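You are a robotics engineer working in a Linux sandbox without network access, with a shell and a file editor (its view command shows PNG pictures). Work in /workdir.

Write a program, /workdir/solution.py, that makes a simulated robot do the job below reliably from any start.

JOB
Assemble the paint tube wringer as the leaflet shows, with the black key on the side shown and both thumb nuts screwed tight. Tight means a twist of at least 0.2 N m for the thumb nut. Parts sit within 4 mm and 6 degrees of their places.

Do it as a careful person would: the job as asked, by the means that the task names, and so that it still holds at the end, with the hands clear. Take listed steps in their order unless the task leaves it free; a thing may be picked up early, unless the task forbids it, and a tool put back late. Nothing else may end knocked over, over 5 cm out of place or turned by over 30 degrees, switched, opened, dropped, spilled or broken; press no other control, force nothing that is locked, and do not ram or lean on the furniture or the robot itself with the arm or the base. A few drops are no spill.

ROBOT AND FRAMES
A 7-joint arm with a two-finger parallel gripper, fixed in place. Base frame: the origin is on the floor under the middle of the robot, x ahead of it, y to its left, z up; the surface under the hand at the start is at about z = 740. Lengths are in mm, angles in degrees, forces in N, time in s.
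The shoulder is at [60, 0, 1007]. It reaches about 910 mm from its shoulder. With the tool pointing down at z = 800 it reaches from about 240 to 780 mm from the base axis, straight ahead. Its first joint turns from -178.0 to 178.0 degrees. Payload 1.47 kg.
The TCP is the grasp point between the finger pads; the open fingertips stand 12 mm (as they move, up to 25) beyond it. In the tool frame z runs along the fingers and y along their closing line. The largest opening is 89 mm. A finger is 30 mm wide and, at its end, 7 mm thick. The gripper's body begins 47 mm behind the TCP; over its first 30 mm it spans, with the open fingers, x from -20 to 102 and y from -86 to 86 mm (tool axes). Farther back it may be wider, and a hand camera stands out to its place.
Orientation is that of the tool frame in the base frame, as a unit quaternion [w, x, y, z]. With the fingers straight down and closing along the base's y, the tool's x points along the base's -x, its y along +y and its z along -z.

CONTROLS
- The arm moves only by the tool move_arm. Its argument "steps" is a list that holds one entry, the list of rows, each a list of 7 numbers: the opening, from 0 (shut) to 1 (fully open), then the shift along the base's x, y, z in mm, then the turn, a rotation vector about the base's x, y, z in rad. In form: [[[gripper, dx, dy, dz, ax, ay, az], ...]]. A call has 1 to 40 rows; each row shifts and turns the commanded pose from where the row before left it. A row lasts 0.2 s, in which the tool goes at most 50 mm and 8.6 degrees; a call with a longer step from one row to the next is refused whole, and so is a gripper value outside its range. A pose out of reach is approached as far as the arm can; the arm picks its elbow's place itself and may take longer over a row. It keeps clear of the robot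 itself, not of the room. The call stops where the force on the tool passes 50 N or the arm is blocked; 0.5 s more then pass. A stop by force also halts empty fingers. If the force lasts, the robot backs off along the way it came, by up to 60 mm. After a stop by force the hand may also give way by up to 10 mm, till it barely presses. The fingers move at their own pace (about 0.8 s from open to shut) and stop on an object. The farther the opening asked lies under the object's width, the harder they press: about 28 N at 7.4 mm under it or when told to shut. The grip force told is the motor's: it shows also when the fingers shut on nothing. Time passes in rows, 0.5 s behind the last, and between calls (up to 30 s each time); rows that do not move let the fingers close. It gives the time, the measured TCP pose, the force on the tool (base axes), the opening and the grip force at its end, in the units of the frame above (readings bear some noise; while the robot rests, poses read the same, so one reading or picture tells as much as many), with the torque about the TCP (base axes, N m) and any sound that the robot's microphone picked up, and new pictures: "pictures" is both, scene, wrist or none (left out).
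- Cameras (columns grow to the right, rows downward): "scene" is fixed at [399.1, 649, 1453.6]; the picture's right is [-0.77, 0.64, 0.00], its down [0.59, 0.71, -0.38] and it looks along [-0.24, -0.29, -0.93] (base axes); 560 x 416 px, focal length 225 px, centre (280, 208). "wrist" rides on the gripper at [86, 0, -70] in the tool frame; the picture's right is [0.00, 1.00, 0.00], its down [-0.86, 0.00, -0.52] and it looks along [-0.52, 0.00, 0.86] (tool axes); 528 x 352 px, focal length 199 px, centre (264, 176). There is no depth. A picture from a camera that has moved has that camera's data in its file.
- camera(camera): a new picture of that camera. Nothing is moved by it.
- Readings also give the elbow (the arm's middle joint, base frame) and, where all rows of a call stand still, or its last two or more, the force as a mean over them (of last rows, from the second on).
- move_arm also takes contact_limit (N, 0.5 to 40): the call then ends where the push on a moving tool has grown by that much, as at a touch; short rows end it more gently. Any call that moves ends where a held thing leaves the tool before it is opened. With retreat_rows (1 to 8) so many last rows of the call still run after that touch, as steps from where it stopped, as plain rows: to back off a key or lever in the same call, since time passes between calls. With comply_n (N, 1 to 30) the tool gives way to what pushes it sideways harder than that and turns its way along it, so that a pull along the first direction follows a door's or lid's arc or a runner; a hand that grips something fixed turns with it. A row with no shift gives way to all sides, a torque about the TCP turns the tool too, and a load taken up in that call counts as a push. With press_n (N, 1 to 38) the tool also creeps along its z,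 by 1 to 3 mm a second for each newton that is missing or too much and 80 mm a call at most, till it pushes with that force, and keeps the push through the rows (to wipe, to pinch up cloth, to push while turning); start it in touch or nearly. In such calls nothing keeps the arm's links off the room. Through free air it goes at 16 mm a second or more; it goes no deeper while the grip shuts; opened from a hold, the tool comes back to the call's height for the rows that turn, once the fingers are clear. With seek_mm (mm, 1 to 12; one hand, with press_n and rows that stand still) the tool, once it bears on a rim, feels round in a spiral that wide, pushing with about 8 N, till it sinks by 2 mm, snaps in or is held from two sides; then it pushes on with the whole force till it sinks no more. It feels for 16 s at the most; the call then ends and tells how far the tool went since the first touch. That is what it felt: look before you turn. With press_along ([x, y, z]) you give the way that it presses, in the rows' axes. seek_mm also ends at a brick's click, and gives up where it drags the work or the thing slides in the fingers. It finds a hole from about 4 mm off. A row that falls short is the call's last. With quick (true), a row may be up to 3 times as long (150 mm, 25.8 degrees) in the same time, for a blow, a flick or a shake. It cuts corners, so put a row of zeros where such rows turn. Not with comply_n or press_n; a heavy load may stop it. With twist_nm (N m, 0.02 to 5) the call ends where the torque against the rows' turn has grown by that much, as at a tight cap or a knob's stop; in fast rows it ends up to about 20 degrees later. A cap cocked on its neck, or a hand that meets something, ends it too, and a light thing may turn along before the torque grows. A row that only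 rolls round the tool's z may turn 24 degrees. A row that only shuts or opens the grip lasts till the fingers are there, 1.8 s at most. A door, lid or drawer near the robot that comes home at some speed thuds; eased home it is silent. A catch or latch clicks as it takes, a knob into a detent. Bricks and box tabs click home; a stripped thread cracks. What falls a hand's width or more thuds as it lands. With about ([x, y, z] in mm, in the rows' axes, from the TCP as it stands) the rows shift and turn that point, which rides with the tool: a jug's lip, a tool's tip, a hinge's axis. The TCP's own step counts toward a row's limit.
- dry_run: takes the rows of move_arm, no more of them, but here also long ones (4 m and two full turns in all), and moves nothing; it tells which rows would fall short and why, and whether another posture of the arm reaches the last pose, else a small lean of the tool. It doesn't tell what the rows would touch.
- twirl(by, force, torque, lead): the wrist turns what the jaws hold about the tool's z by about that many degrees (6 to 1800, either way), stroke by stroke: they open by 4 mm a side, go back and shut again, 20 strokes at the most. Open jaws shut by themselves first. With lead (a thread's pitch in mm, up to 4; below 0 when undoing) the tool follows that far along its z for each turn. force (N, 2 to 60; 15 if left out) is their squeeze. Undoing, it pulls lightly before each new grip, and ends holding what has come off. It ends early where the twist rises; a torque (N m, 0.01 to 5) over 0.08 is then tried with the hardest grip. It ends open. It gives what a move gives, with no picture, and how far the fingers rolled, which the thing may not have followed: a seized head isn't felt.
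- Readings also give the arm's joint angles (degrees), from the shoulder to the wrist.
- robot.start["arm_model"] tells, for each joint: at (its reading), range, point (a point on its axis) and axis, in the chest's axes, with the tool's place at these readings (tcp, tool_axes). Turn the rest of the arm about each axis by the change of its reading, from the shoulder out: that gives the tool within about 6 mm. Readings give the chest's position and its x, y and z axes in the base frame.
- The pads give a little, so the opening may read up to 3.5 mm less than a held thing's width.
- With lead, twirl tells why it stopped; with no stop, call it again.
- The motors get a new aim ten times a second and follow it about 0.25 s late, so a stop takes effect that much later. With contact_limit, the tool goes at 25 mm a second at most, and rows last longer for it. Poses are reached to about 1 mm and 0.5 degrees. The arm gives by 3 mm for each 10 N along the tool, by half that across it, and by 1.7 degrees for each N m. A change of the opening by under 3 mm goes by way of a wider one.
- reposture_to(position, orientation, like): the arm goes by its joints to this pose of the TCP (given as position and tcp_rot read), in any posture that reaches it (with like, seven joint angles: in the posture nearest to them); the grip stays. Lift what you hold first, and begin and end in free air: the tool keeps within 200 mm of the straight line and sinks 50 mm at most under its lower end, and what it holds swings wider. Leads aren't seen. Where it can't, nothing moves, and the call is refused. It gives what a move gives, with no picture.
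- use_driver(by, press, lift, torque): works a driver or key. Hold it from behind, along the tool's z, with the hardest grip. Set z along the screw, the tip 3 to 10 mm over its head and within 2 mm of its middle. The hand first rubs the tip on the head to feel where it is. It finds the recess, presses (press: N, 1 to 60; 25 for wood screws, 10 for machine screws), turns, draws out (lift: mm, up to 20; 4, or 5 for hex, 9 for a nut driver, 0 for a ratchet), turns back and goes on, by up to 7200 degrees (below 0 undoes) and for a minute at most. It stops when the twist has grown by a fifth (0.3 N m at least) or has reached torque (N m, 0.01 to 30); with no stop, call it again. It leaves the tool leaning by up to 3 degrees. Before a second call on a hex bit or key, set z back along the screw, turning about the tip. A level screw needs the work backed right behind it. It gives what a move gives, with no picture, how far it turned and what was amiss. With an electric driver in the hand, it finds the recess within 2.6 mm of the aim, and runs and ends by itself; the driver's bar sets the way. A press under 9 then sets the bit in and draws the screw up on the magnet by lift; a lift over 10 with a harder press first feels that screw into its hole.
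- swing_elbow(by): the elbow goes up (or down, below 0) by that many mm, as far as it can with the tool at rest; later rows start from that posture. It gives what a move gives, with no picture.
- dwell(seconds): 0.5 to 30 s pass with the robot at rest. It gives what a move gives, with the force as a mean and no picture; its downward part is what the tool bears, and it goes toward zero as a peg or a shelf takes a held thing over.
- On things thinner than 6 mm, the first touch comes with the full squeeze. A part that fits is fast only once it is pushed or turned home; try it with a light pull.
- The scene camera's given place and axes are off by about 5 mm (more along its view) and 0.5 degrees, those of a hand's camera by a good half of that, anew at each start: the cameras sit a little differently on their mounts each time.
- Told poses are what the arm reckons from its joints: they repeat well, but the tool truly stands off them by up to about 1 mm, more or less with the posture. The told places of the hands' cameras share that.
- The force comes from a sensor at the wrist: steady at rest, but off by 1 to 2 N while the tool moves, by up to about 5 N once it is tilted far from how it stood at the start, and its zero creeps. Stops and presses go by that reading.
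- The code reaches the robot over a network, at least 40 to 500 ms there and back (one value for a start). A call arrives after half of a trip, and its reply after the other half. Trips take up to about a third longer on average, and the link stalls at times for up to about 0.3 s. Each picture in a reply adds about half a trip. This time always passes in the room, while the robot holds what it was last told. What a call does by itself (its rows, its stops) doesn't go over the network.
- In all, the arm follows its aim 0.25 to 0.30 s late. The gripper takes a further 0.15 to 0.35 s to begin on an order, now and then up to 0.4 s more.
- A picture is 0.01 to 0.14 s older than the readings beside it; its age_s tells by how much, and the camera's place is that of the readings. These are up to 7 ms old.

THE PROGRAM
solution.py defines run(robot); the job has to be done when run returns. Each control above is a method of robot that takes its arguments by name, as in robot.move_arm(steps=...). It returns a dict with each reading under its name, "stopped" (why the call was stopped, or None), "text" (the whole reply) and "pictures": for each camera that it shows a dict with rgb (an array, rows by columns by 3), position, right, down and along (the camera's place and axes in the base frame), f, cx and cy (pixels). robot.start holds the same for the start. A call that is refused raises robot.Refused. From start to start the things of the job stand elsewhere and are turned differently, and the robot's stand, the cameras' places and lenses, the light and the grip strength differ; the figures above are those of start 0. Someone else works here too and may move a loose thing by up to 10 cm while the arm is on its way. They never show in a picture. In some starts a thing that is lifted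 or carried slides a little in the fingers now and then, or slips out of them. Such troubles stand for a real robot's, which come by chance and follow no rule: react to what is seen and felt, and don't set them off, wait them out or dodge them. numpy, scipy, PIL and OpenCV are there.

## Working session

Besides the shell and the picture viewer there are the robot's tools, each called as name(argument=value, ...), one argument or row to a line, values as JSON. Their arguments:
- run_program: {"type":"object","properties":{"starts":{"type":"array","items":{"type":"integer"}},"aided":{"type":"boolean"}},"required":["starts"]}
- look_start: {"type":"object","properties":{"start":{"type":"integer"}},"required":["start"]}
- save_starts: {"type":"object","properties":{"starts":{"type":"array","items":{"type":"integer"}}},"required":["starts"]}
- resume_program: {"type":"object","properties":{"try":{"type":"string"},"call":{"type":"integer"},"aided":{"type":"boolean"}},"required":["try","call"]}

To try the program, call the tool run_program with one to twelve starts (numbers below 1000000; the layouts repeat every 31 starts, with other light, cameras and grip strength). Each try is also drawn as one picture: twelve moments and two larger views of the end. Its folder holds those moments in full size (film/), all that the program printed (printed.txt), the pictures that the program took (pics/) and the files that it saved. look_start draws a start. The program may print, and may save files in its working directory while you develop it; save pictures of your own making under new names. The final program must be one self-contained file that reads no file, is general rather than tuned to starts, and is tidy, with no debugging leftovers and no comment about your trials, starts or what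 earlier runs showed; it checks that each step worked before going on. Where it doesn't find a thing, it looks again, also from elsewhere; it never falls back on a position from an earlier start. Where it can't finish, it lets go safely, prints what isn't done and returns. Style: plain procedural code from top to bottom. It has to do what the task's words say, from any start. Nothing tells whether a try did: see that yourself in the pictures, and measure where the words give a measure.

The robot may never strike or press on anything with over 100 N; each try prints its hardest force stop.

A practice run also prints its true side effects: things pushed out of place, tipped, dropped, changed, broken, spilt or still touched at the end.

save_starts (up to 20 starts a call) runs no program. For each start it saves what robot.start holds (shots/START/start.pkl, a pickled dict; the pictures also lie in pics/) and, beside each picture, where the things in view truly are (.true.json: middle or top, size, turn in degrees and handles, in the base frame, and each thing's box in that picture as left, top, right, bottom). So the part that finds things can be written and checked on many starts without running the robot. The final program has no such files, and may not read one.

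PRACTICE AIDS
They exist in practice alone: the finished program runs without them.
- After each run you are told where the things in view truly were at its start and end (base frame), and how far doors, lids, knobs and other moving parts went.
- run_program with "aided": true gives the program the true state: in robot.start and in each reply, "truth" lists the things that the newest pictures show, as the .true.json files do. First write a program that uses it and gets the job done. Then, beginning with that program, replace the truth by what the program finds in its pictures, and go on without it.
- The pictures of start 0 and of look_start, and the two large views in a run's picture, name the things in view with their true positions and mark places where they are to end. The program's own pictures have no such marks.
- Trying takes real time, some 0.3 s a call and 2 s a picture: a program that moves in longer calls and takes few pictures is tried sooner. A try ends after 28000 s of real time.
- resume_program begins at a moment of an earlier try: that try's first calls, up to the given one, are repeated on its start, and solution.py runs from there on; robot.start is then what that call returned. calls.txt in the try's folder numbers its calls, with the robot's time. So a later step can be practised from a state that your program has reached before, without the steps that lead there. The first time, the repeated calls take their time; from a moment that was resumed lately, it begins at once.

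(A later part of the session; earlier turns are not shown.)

run_program(
  starts=[0],
  aided=true,
)

```text
start 0: the program ran to its end; ended at 31 s after 15 calls; force stops 0; side effects: none; picture: runs/004_start0/film.png
truly, at the start (base frame, mm): rimmed roller middle [175.0, 421.0, 767.0], turned -61.0 degrees; key roller middle [248.0, 446.0, 767.0], turned -61.0 degrees; bearing block middle [500.0, 393.0, 756.0], turned 59.0 degrees; bearing block middle [563.0, 80.0, 756.0], turned 146.0 degrees; bridge plate middle [536.0, 168.0, 752.0], turned -126.0 degrees; thumb nut middle [575.0, 369.0, 747.0], turned 88.0 degrees; thumb nut middle [408.0, 120.0, 747.0], turned -71.0 degrees; roller cradle middle [208.0, 439.0, 754.0], turned -61.0 degrees; leaflet middle [667.0, 516.0, 873.0], turned -48.0 degrees
truly, at the end (base frame, mm): rimmed roller middle [175.0, 421.0, 767.0], turned -61.0 degrees; key roller middle [248.0, 446.0, 767.0], turned -61.0 degrees; bearing block middle [500.0, 393.0, 756.0], turned 59.0 degrees; bearing block middle [563.0, 80.0, 756.0], turned 146.0 degrees; bridge plate middle [536.0, 168.0, 752.0], turned -126.0 degrees; thumb nut middle [575.0, 369.0, 747.0], turned 88.0 degrees; thumb nut middle [408.0, 120.0, 747.0], turned -71.0 degrees; roller cradle middle [208.0, 439.0, 754.0], turned -61.0 degrees; leaflet middle [667.0, 516.0, 873.0], turned -48.0 degrees
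.0, 26.0, 14.0], 'yaw': 88.0, 'tilt': 0, 'foot_top_z': [740.0, 754.0]}, {'name': 'thumb nut', 'centre': [408.0, 120.0, 747.0], 'size': [26.0, 26.0, 14.0], 'yaw': -71.0, 'tilt': 0, 'foot_top_z': [740.0, 754.0]}, {'name': 'roller cradle', 'centre': [208.0, 439.0, 754.0], 'size': [128.0, 130.0, 29.0], 'yaw': -61.0, 'tilt': 0, 'foot_top_z': [740.0, 769.0]}, {'name': 'leaflet', 'centre': [667.0, 516.0, 873.0], 'size': [420.0, 193.0, 265.0], 'yaw': -48.0, 'tilt': 0, 'foot_top_z': [740.0, 1005.0]}]
[ 564.  423. 1015.] [563.5, 422.8, 1015.6] [17.7, 20.2, 25.9, 93.4, -11.2, 45.0, -175.3] [1.4, -1.0, -0.2]
time_s: 2.3
position: [563.5, 422.8, 1015.6]
tcp_rot: [0.191, -0.35, 0.914, 0.075]
ft_force: [1.4, -1.0, -0.2]
mean force: [1.03, -0.71, -0.15]
torque: [0.14, 0.18, 0.09]
opening: 88.9
finger_force: 0.0
joint angles: [17.7, 20.2, 25.9, 93.4, -11.2, 45.0, -175.3]
elbow: [192.0, 65.8, 1266.1]
joints allow a turn about the tool's z of: [360.0, 0.0]
chest position: [0.0, -0.0, 1006.9]
chest axes: [[1.0, 0.0, 0.0], [0.0, 1.0, 0.0], [0.0, 0.0, 1.0]]
[530. 595. 972.] [530.3, 594.3, 972.5] [40.1, 45.4, 22.0, 60.9, -24.4, 54.0, -158.5] [0.9, -1.2, -0.2]
[597. 521. 972.] [597.1, 520.2, 972.2] [29.4, 42.5, 23.9, 66.6, -21.6, 51.0, -167.4] [1.0, -1.0, -0.2]
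[664. 446. 972.] [664.4, 445.9, 972.9] [17.7, 44.8, 30.2, 64.7, -23.1, 52.2, -175.5] [1.0, -1.1, -0.3]
[731. 372. 972.] [731.5, 371.2, 972.5] [0.5, 61.6, 64.1, 52.5, -54.0, 65.5, -175.7] [0.9, -0.8, 0.1]
[701. 345. 902.] [701.2, 345.1, 902.2] [-12.3, 58.7, 63.3, 76.6, -56.8, 52.0, -168.4] [1.3, -1.0, -0.1]
[634. 419. 902.] [634.3, 419.4, 902.6] [-6.9, 55.2, 63.3, 82.9, -60.0, 50.7, -156.1] [1.2, -1.0, -0.1]
[568. 494. 902.] [567.0, 494.2, 902.7] [2.6, 53.1, 61.3, 83.9, -61.4, 51.0, -145.8] [1.1, -1.1, 0.0]
[501. 568. 902.] [500.3, 567.5, 902.5] [14.2, 54.1, 60.0, 80.0, -63.8, 54.1, -137.0] [0.8, -0.7, -0.3]
[422. 282. 959.] [421.1, 281.7, 959.6] [-19.1, 39.9, 77.6, 94.5, -31.5, 98.1, -157.9] [-0.1, 0.9, 0.0]
[395. 258. 886.] [394.7, 257.5, 886.1] [-52.8, 36.2, 97.1, 131.6, -42.1, 61.2, -152.6] [0.3, 0.2, 0.1]
[387. 286. 886.] [386.8, 285.5, 886.7] [-48.5, 22.4, 93.3, 130.8, -28.3, 53.8, -107.3] [0.5, -0.2, 0.1]
[398. 305. 886.] [397.1, 304.5, 886.5] [-34.4, 14.7, 79.1, 126.9, -18.6, 51.8, -75.9] [0.3, 0.2, -0.2]
[420. 246. 886.] [417.5, 247.4, 886.6] [-35.0, 101.3, 115.2, 124.1, -85.0, 116.8, -175.5] [0.3, 0.0, -0.2]
[442. 255. 886.] [417.4, 247.3, 886.3] [-31.5, 107.6, 119.1, 123.9, -89.1, 123.5, -175.6] [0.2, 0.2, -0.2]
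```

```bash
cd /workdir && ls runs/004_start0 runs/004_start0/*/; cat runs/004_start0/calls.txt | head; cat > dev/sheet.py <<'E'
import sys, numpy as np
from PIL import Image, ImageDraw
# usage: sheet.py out scale cols files...
out=sys.argv[1]; sc=float(sys.argv[2]); cols=int(sys.argv[3]); fs=sys.argv[4:]
ims=[Image.open(f).convert('RGB') for f in fs]
w=max(i.width for i in ims); h=max(i.height for i in ims)
W,H=int(w*sc),int(h*sc)
rows=(len(ims)+cols-1)//cols
o=Image.new('RGB',(W*cols,H*rows))
for k,(i,f) in enumerate(zip(ims,fs)):
    j=i.resize((int(i.width*sc),int(i.height*sc)),Image.LANCZOS)
    ImageDraw.Draw(j).text((3,3),f.split('/')[-1],fill=(255,255,0))
    o.paste(j,((k%cols)*W,(k//cols)*H))
o.save(out)
E
```

```text
runs/004_start0:
calls.txt
film
film.png
out.pkl
pics
printed.txt
solution.py

runs/004_start0/film/:
00_0s.png
01_2s.png
02_2s.png
03_8s.png
04_13s.png
05_13s.png
06_19s.png
07_19s.png
08_26s.png
09_31s.png
10_31s.png
11_31s.png

runs/004_start0/pics/:
000_scene.json
000_scene.png
000_wrist.json
000_wrist.png
001_scene.json
001_scene.png
001_wrist.json
001_wrist.png
002_wrist.json
002_wrist.png
003_wrist.json
003_wrist.png
004_wrist.json
004_wrist.png
006_wrist.json
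006_wrist.png
007_wrist.json
007_wrist.png
008_wrist.json
008_wrist.png
010_wrist.json
010_wrist.png
011_wrist.json
011_wrist.png
012_wrist.json
012_wrist.png
014_wrist.json
014_wrist.png
015_wrist.json
015_wrist.png
016_wrist.json
016_wrist.png
018_wrist.json
018_wrist.png
019_wrist.json
019_wrist.png
1 2.3 s move_arm
2 4.5 s move_arm
3 6.3 s move_arm
4 8.1 s move_arm
5 9.8 s move_arm
6 11.4 s move_arm
7 13.1 s move_arm
8 14.9 s move_arm
9 16.6 s move_arm
10 19.2 s move_arm
```

```bash
cd /workdir && P=runs/004_start0/pics; python3 dev/sheet.py dev/a.png 3 1 $P/001_wrist.png; python3 dev/sheet.py dev/b.png 1.8 2 $P/00{2,3,4,6}_wrist.png;  python3 dev/sheet.py dev/c.png 1.8 2 $P/0{11,10,08,07}_wrist.png; python3 dev/sheet.py dev/d.png 1.8 2 $P/0{12,14,15,16,18,19}_wrist.png
```

```text
(no output)
```

View /workdir/dev/a.png

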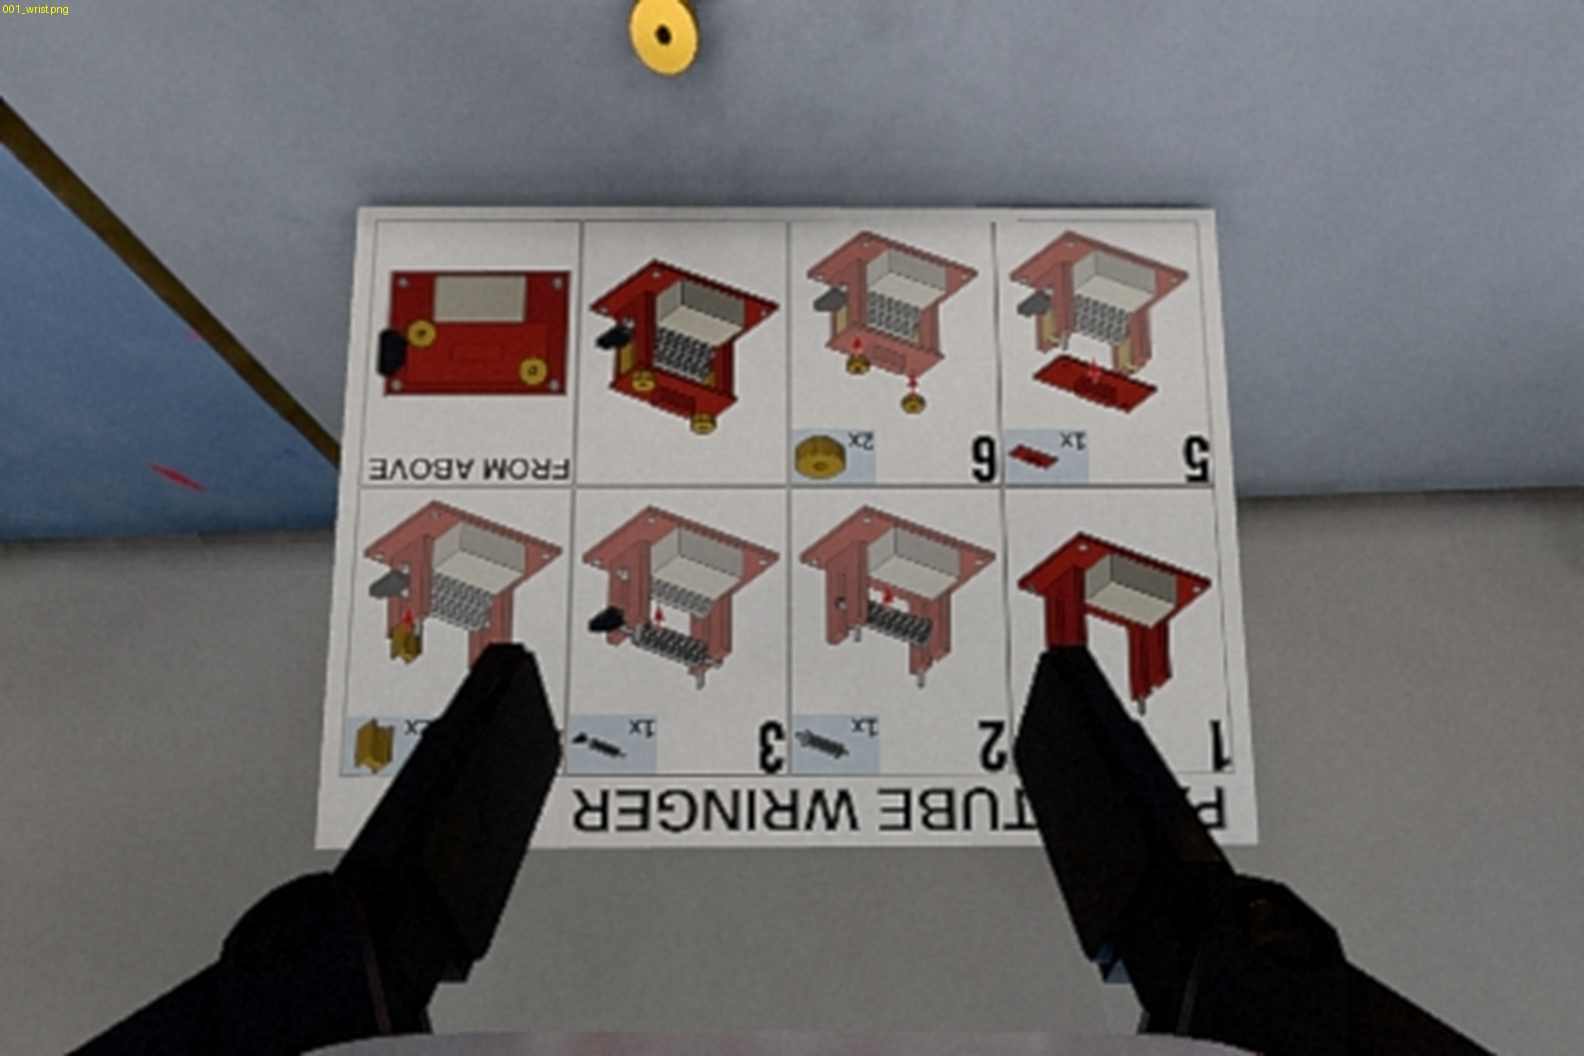

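View /workdir/dev/b.png

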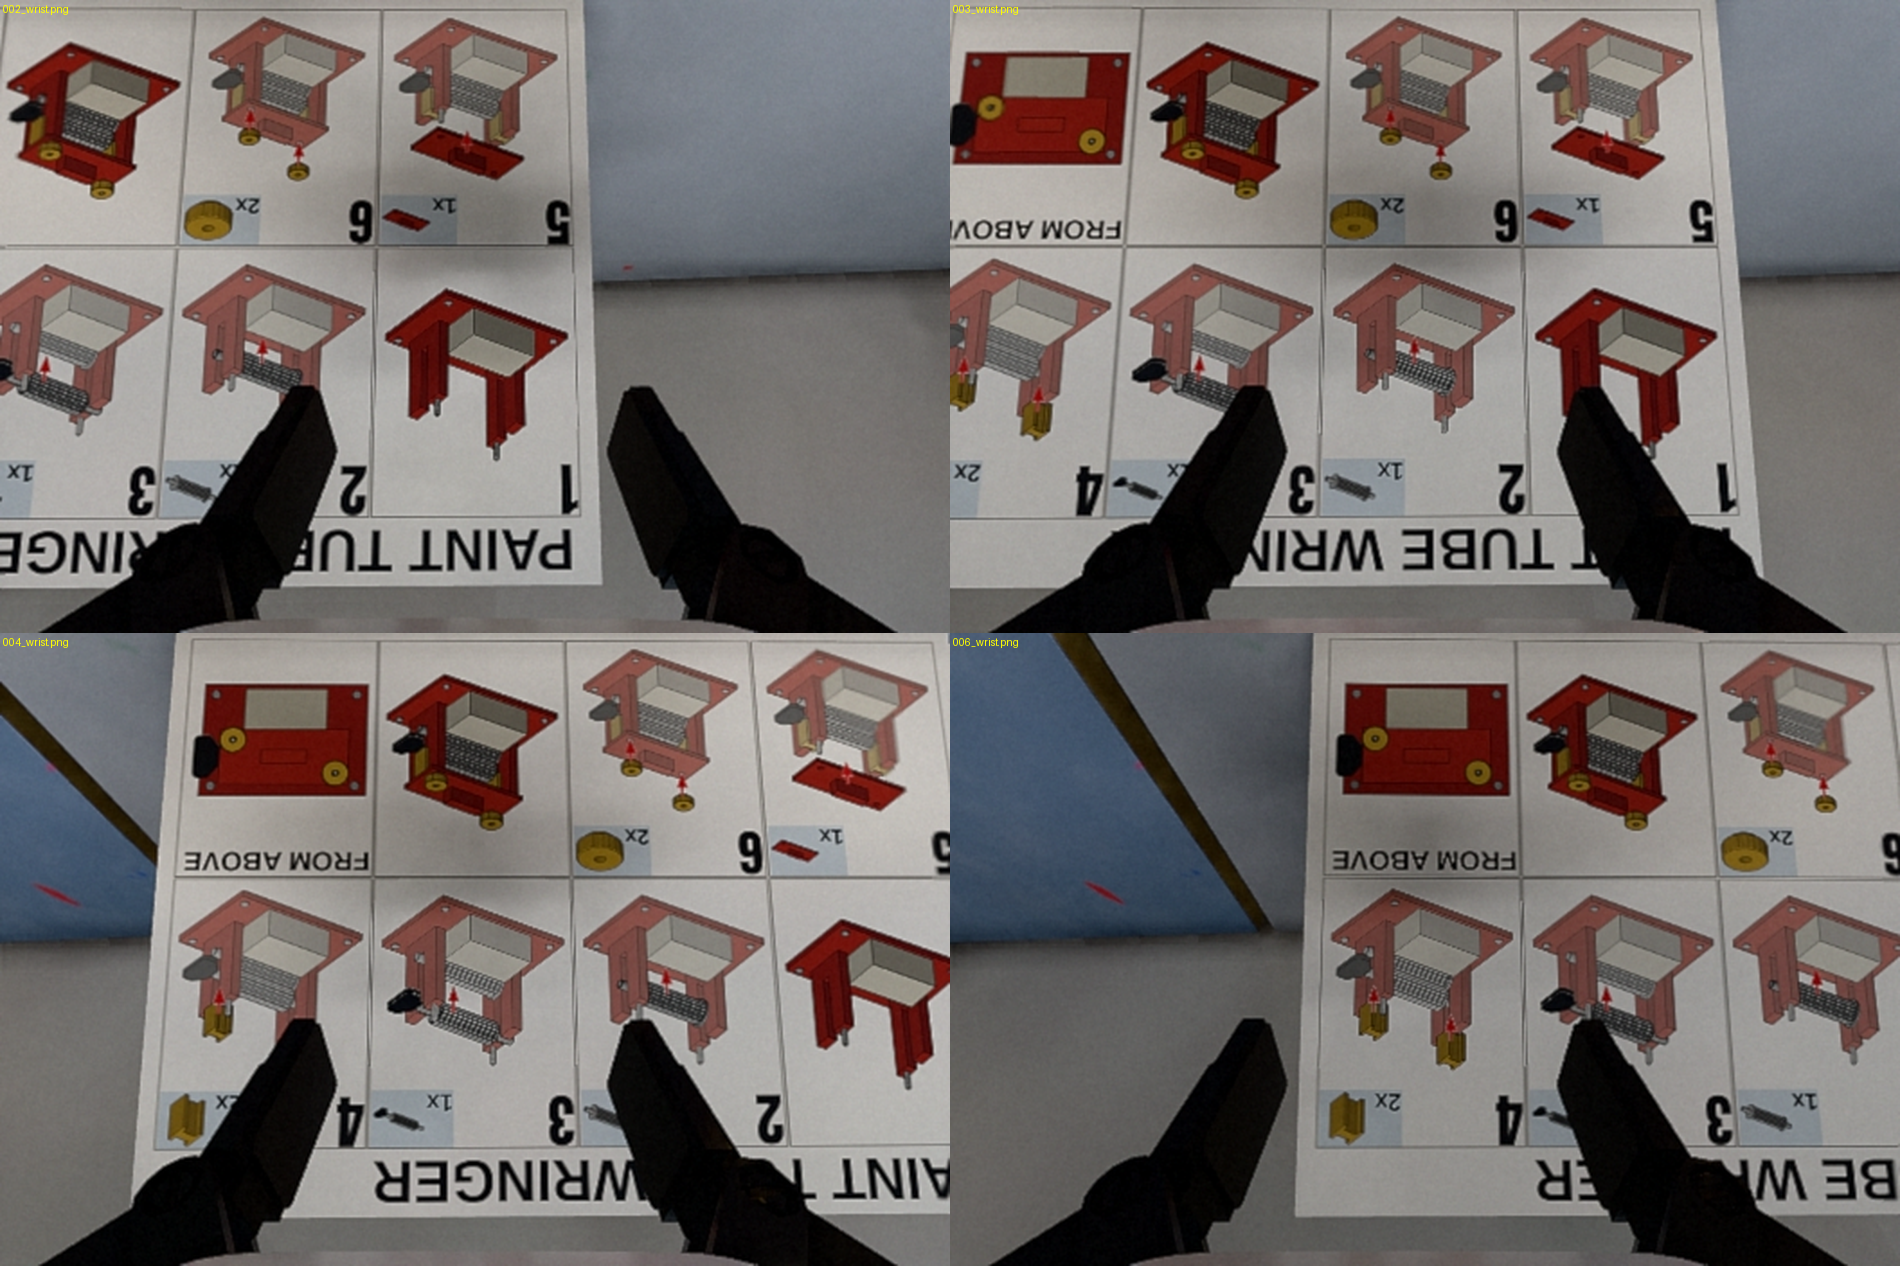

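View /workdir/dev/c.png

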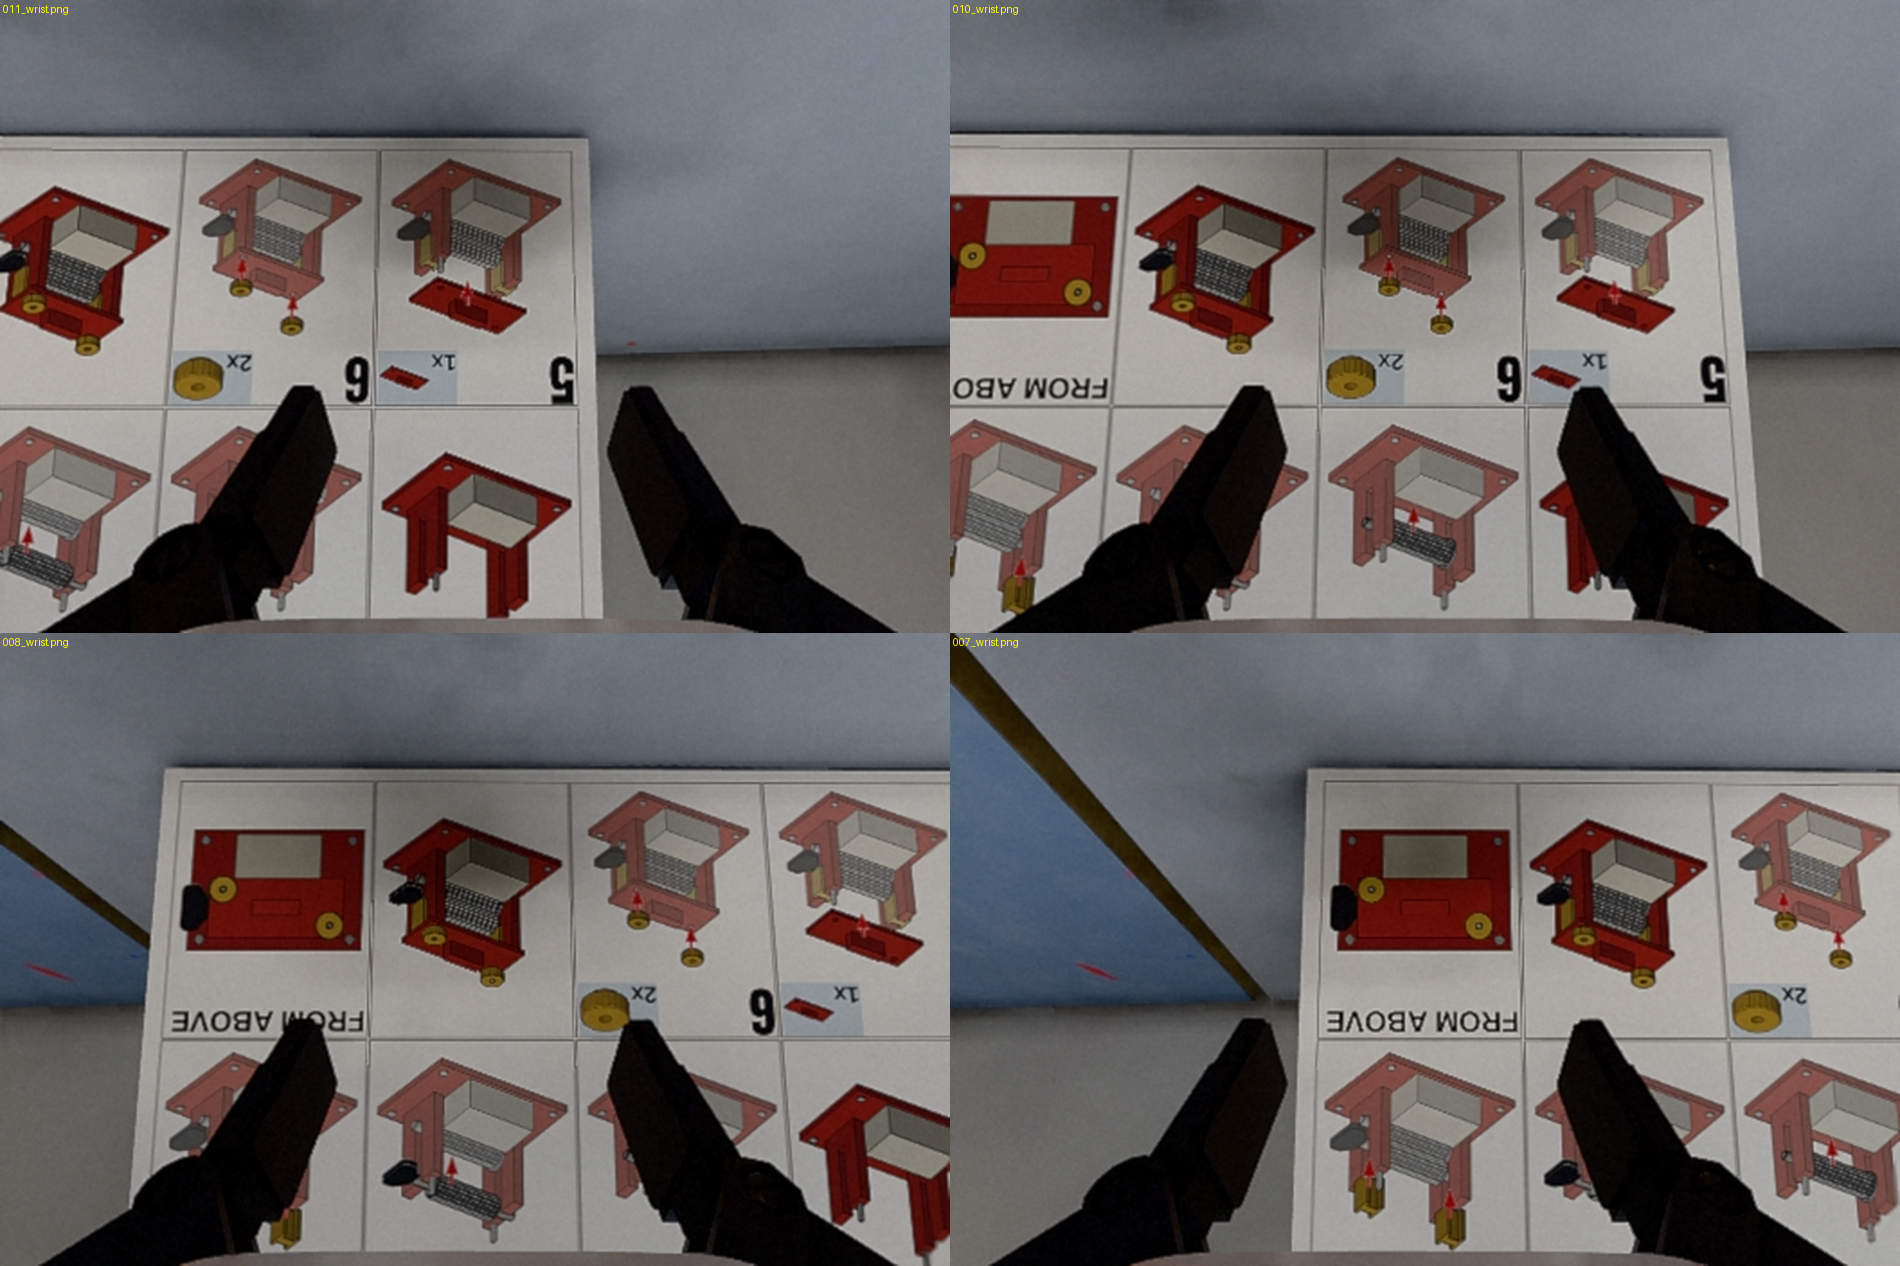

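View /workdir/dev/d.png

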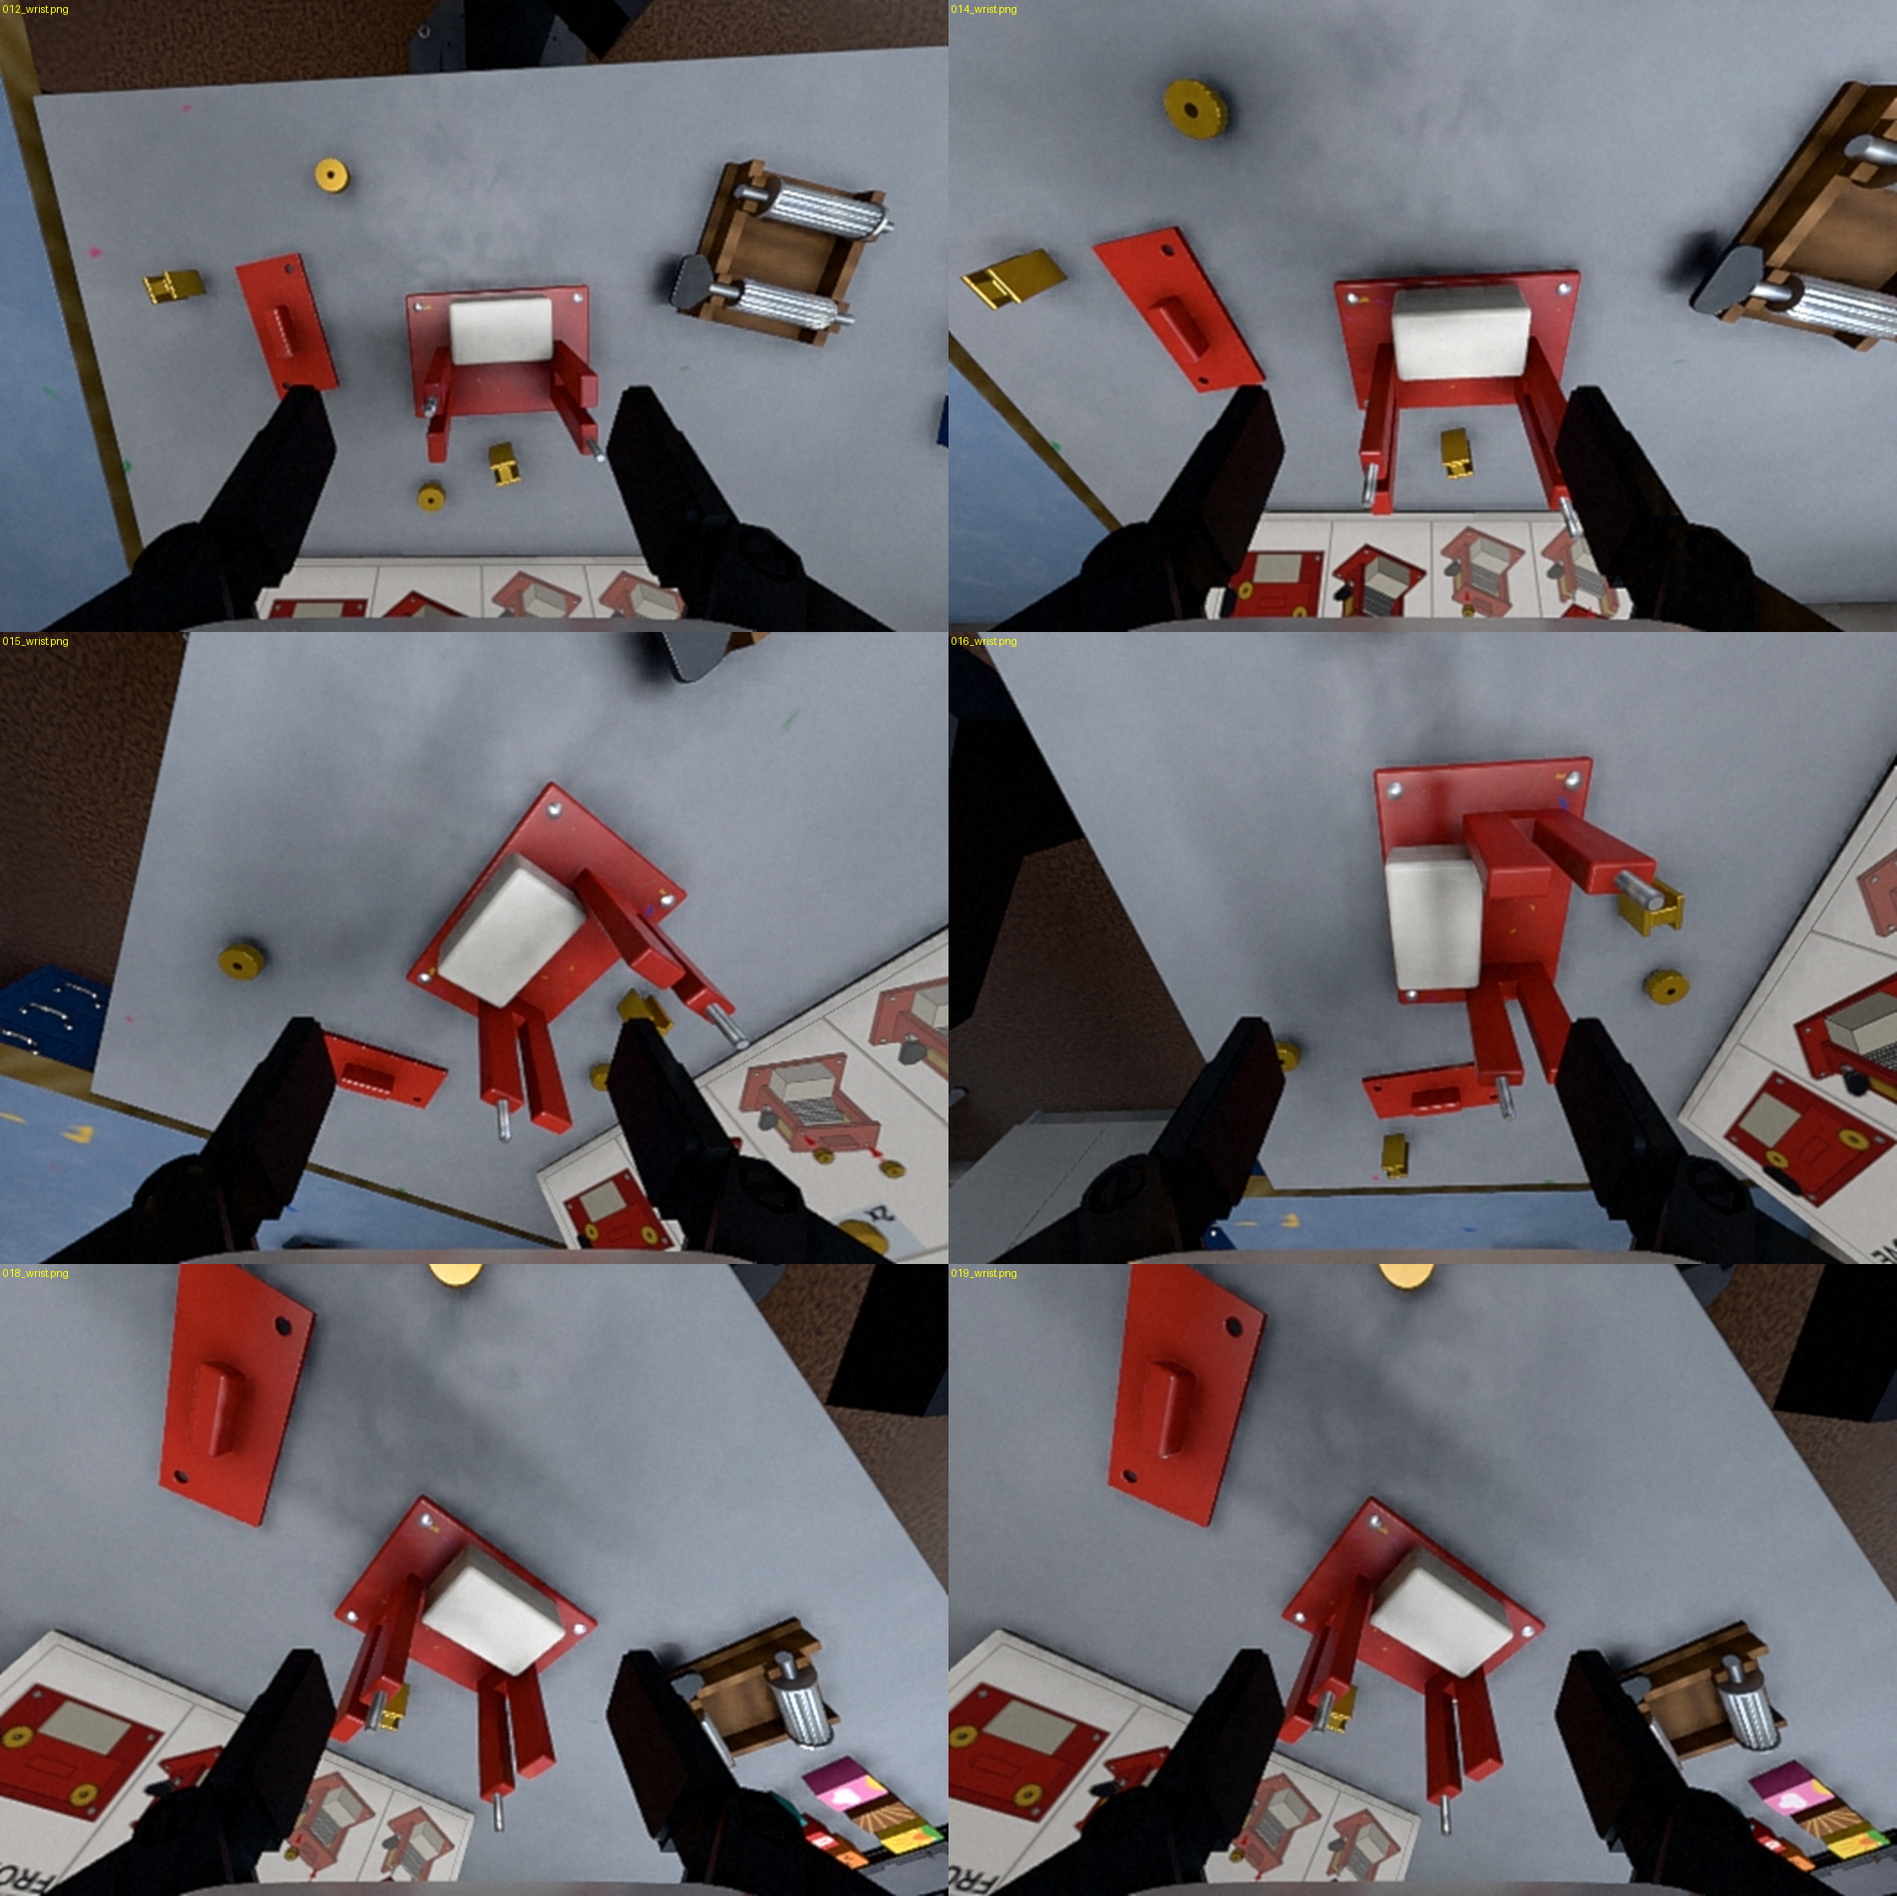

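```bash
cd /workdir && cat > dev/mont2.py <<'E'
import pickle, numpy as np, cv2, sys, json
from PIL import Image
# top-down orthographic views from scene camera
ims=[]
for s in range(31):
    d=pickle.load(open(f'shots/{s}/start.pkl','rb'))
    im=d['pictures']['scene']['rgb'].copy()
    cv2.putText(im,str(s),(5,25),0,0.8,(255,255,0),2)
    ims.append(im)
    th=json.load(open(f'shots/{s}/pics/000_scene.true.json'))['things']
    if s>=20: print(s,d['position'],d['pictures']['scene']['position'],[(t['name'][:3],t['centre'],t['yaw'],t['tilt']) for t in th if 'canvas' not in t['name']])
for k in (12,21):
    g=ims[k:k+(9 if k==12 else 12)]
    while len(g)%3: g.append(np.zeros_like(ims[0]))
    Image.fromarray(np.vstack([np.hstack(g[i:i+3]) for i in range(0,len(g),3)])).save(f'dev/m{k}.png')
E
python3 dev/mont2.py
```

```text
20 [329.9, 137.6, 1058.8] [ 219.5  648.2 1453.8] [('rim', [102.0, 637.0, 767.0], -11.0, 0), ('key', [129.0, 709.0, 767.0], -11.0, 0), ('bea', [356.0, 350.0, 756.0], -160.0, 0), ('bea', [349.0, 407.0, 756.0], -154.0, 0), ('bri', [593.0, 483.0, 752.0], 176.0, 0), ('thu', [405.0, 562.0, 747.0], -66.0, 0), ('thu', [91.0, 495.0, 747.0], 86.0, 0)]
21 [353.5, 313.1, 1094.0] [  52.4  649.1 1294.5] [('rim', [257.0, 646.0, 767.0], -30.0, 0), ('key', [306.0, 705.0, 767.0], -30.0, 0), ('bea', [264.0, 416.0, 756.0], -167.0, 0), ('bea', [443.0, 553.0, 756.0], 81.0, 0), ('bri', [503.0, 341.0, 752.0], 13.0, 0), ('thu', [280.0, 342.0, 747.0], -174.0, 0), ('thu', [534.0, 536.0, 747.0], -129.0, 0)]
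22 [334.0, 130.1, 1056.8] [  51.2  648.3 1453.9] [('rim', [189.0, 658.0, 767.0], -65.0, 0), ('key', [264.0, 679.0, 767.0], -65.0, 0), ('bea', [213.0, 452.0, 756.0], -80.0, 0), ('bea', [505.0, 451.0, 756.0], 88.0, 0), ('bri', [424.0, 574.0, 752.0], 77.0, 0), ('thu', [362.0, 378.0, 747.0], 27.0, 0), ('thu', [500.0, 355.0, 747.0], 175.0, 0)]
23 [375.6, 168.3, 1118.9] [ 221.5 -647.6 1454.7] [('rim', [593.0, 314.0, 767.0], -120.0, 0), ('key', [653.0, 264.0, 767.0], -120.0, 0), ('bea', [674.0, 24.0, 756.0], 148.0, 0), ('bea', [485.0, -67.0, 756.0], 59.0, 0), ('bri', [717.0, -83.0, 752.0], 59.0, 0), ('thu', [619.0, -158.0, 747.0], 63.0, 0), ('thu', [384.0, -151.0, 747.0], 41.0, 0)]
24 [99.4, 452.0, 1134.4] [ 398.4 -497.2 1295.5] [('rim', [120.0, 475.0, 767.0], -15.0, 0), ('key', [152.0, 545.0, 767.0], -15.0, 0), ('bea', [442.0, 60.0, 756.0], 158.0, 0), ('bea', [456.0, 170.0, 756.0], -105.0, 0), ('bri', [343.0, 221.0, 752.0], -148.0, 0), ('thu', [227.0, 371.0, 747.0], 105.0, 0), ('thu', [550.0, 386.0, 747.0], -38.0, 0), ('rol', [130.0, 512.0, 754.0], -15.0, 0)]
25 [399.6, 219.4, 1075.5] [ 399.2  648.8 1453.6] [('rim', [30.0, 611.0, 767.0], -21.0, 0), ('key', [70.0, 677.0, 767.0], -21.0, 0), ('bea', [285.0, 350.0, 756.0], 95.0, 0), ('bea', [377.0, 275.0, 756.0], 141.0, 0), ('bri', [416.0, 340.0, 752.0], 144.0, 0), ('thu', [362.0, 546.0, 747.0], -177.0, 0), ('thu', [139.0, 420.0, 747.0], 86.0, 0)]
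26 [-61.3, 440.8, 1086.3] [ 218.8  499.4 1453.6] [('rim', [106.0, 699.0, 767.0], -69.0, 0), ('key', [182.0, 715.0, 767.0], -69.0, 0), ('bea', [192.0, 369.0, 756.0], 49.0, 0), ('bea', [361.0, 652.0, 756.0], 11.0, 0), ('bri', [430.0, 437.0, 752.0], -161.0, 0), ('thu', [270.0, 426.0, 747.0], 161.0, 0), ('thu', [376.0, 510.0, 747.0], 125.0, 0)]
27 [149.7, 406.1, 1136.6] [ 398.7 -497.5 1454.7] [('rim', [269.0, 586.0, 767.0], -40.0, 0), ('key', [328.0, 636.0, 767.0], -40.0, 0), ('bea', [590.0, 188.0, 756.0], -18.0, 0), ('bea', [507.0, 666.0, 756.0], -111.0, 0), ('bri', [636.0, 282.0, 752.0], 135.0, 0), ('thu', [379.0, 312.0, 747.0], 38.0, 0), ('thu', [600.0, 424.0, 747.0], -82.0, 0)]
28 [374.2, -106.7, 1080.7] [  50.7 -497.3 1294.6] [('rim', [655.0, 346.0, 767.0], -111.0, 0), ('key', [721.0, 306.0, 767.0], -111.0, 0), ('bea', [591.0, 17.0, 756.0], -126.0, 0), ('bea', [711.0, 6.0, 756.0], 149.0, 0), ('bri', [479.0, 231.0, 752.0], -108.0, 0), ('thu', [720.0, -77.0, 747.0], 58.0, 0), ('thu', [750.0, 103.0, 747.0], 148.0, 0)]
29 [400.8, -129.8, 1041.8] [ 400.2  647.4 1294.4] [('rim', [553.0, 388.0, 767.0], -107.0, 0), ('key', [622.0, 353.0, 767.0], -107.0, 0), ('bea', [425.0, 174.0, 756.0], 163.0, 0), ('bea', [631.0, 126.0, 756.0], -40.0, 0), ('bri', [749.0, -66.0, 752.0], -46.0, 0), ('thu', [350.0, 95.0, 747.0], 63.0, 0), ('thu', [428.0, 29.0, 747.0], -108.0, 0)]
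30 [271.2, 391.3, 1109.1] [  52.2  648.7 1294.4] [('rim', [217.0, 595.0, 767.0], -43.0, 0), ('key', [278.0, 642.0, 767.0], -43.0, 0), ('bea', [206.0, 390.0, 756.0], -30.0, 0), ('bea', [442.0, 293.0, 756.0], 163.0, 0), ('bri', [519.0, 377.0, 752.0], -61.0, 0), ('thu', [379.0, 328.0, 747.0], 54.0, 0), ('thu', [490.0, 259.0, 747.0], -168.0, 0), ('rol', [243.0, 623.0, 754.0], -43.0, 0)]
```

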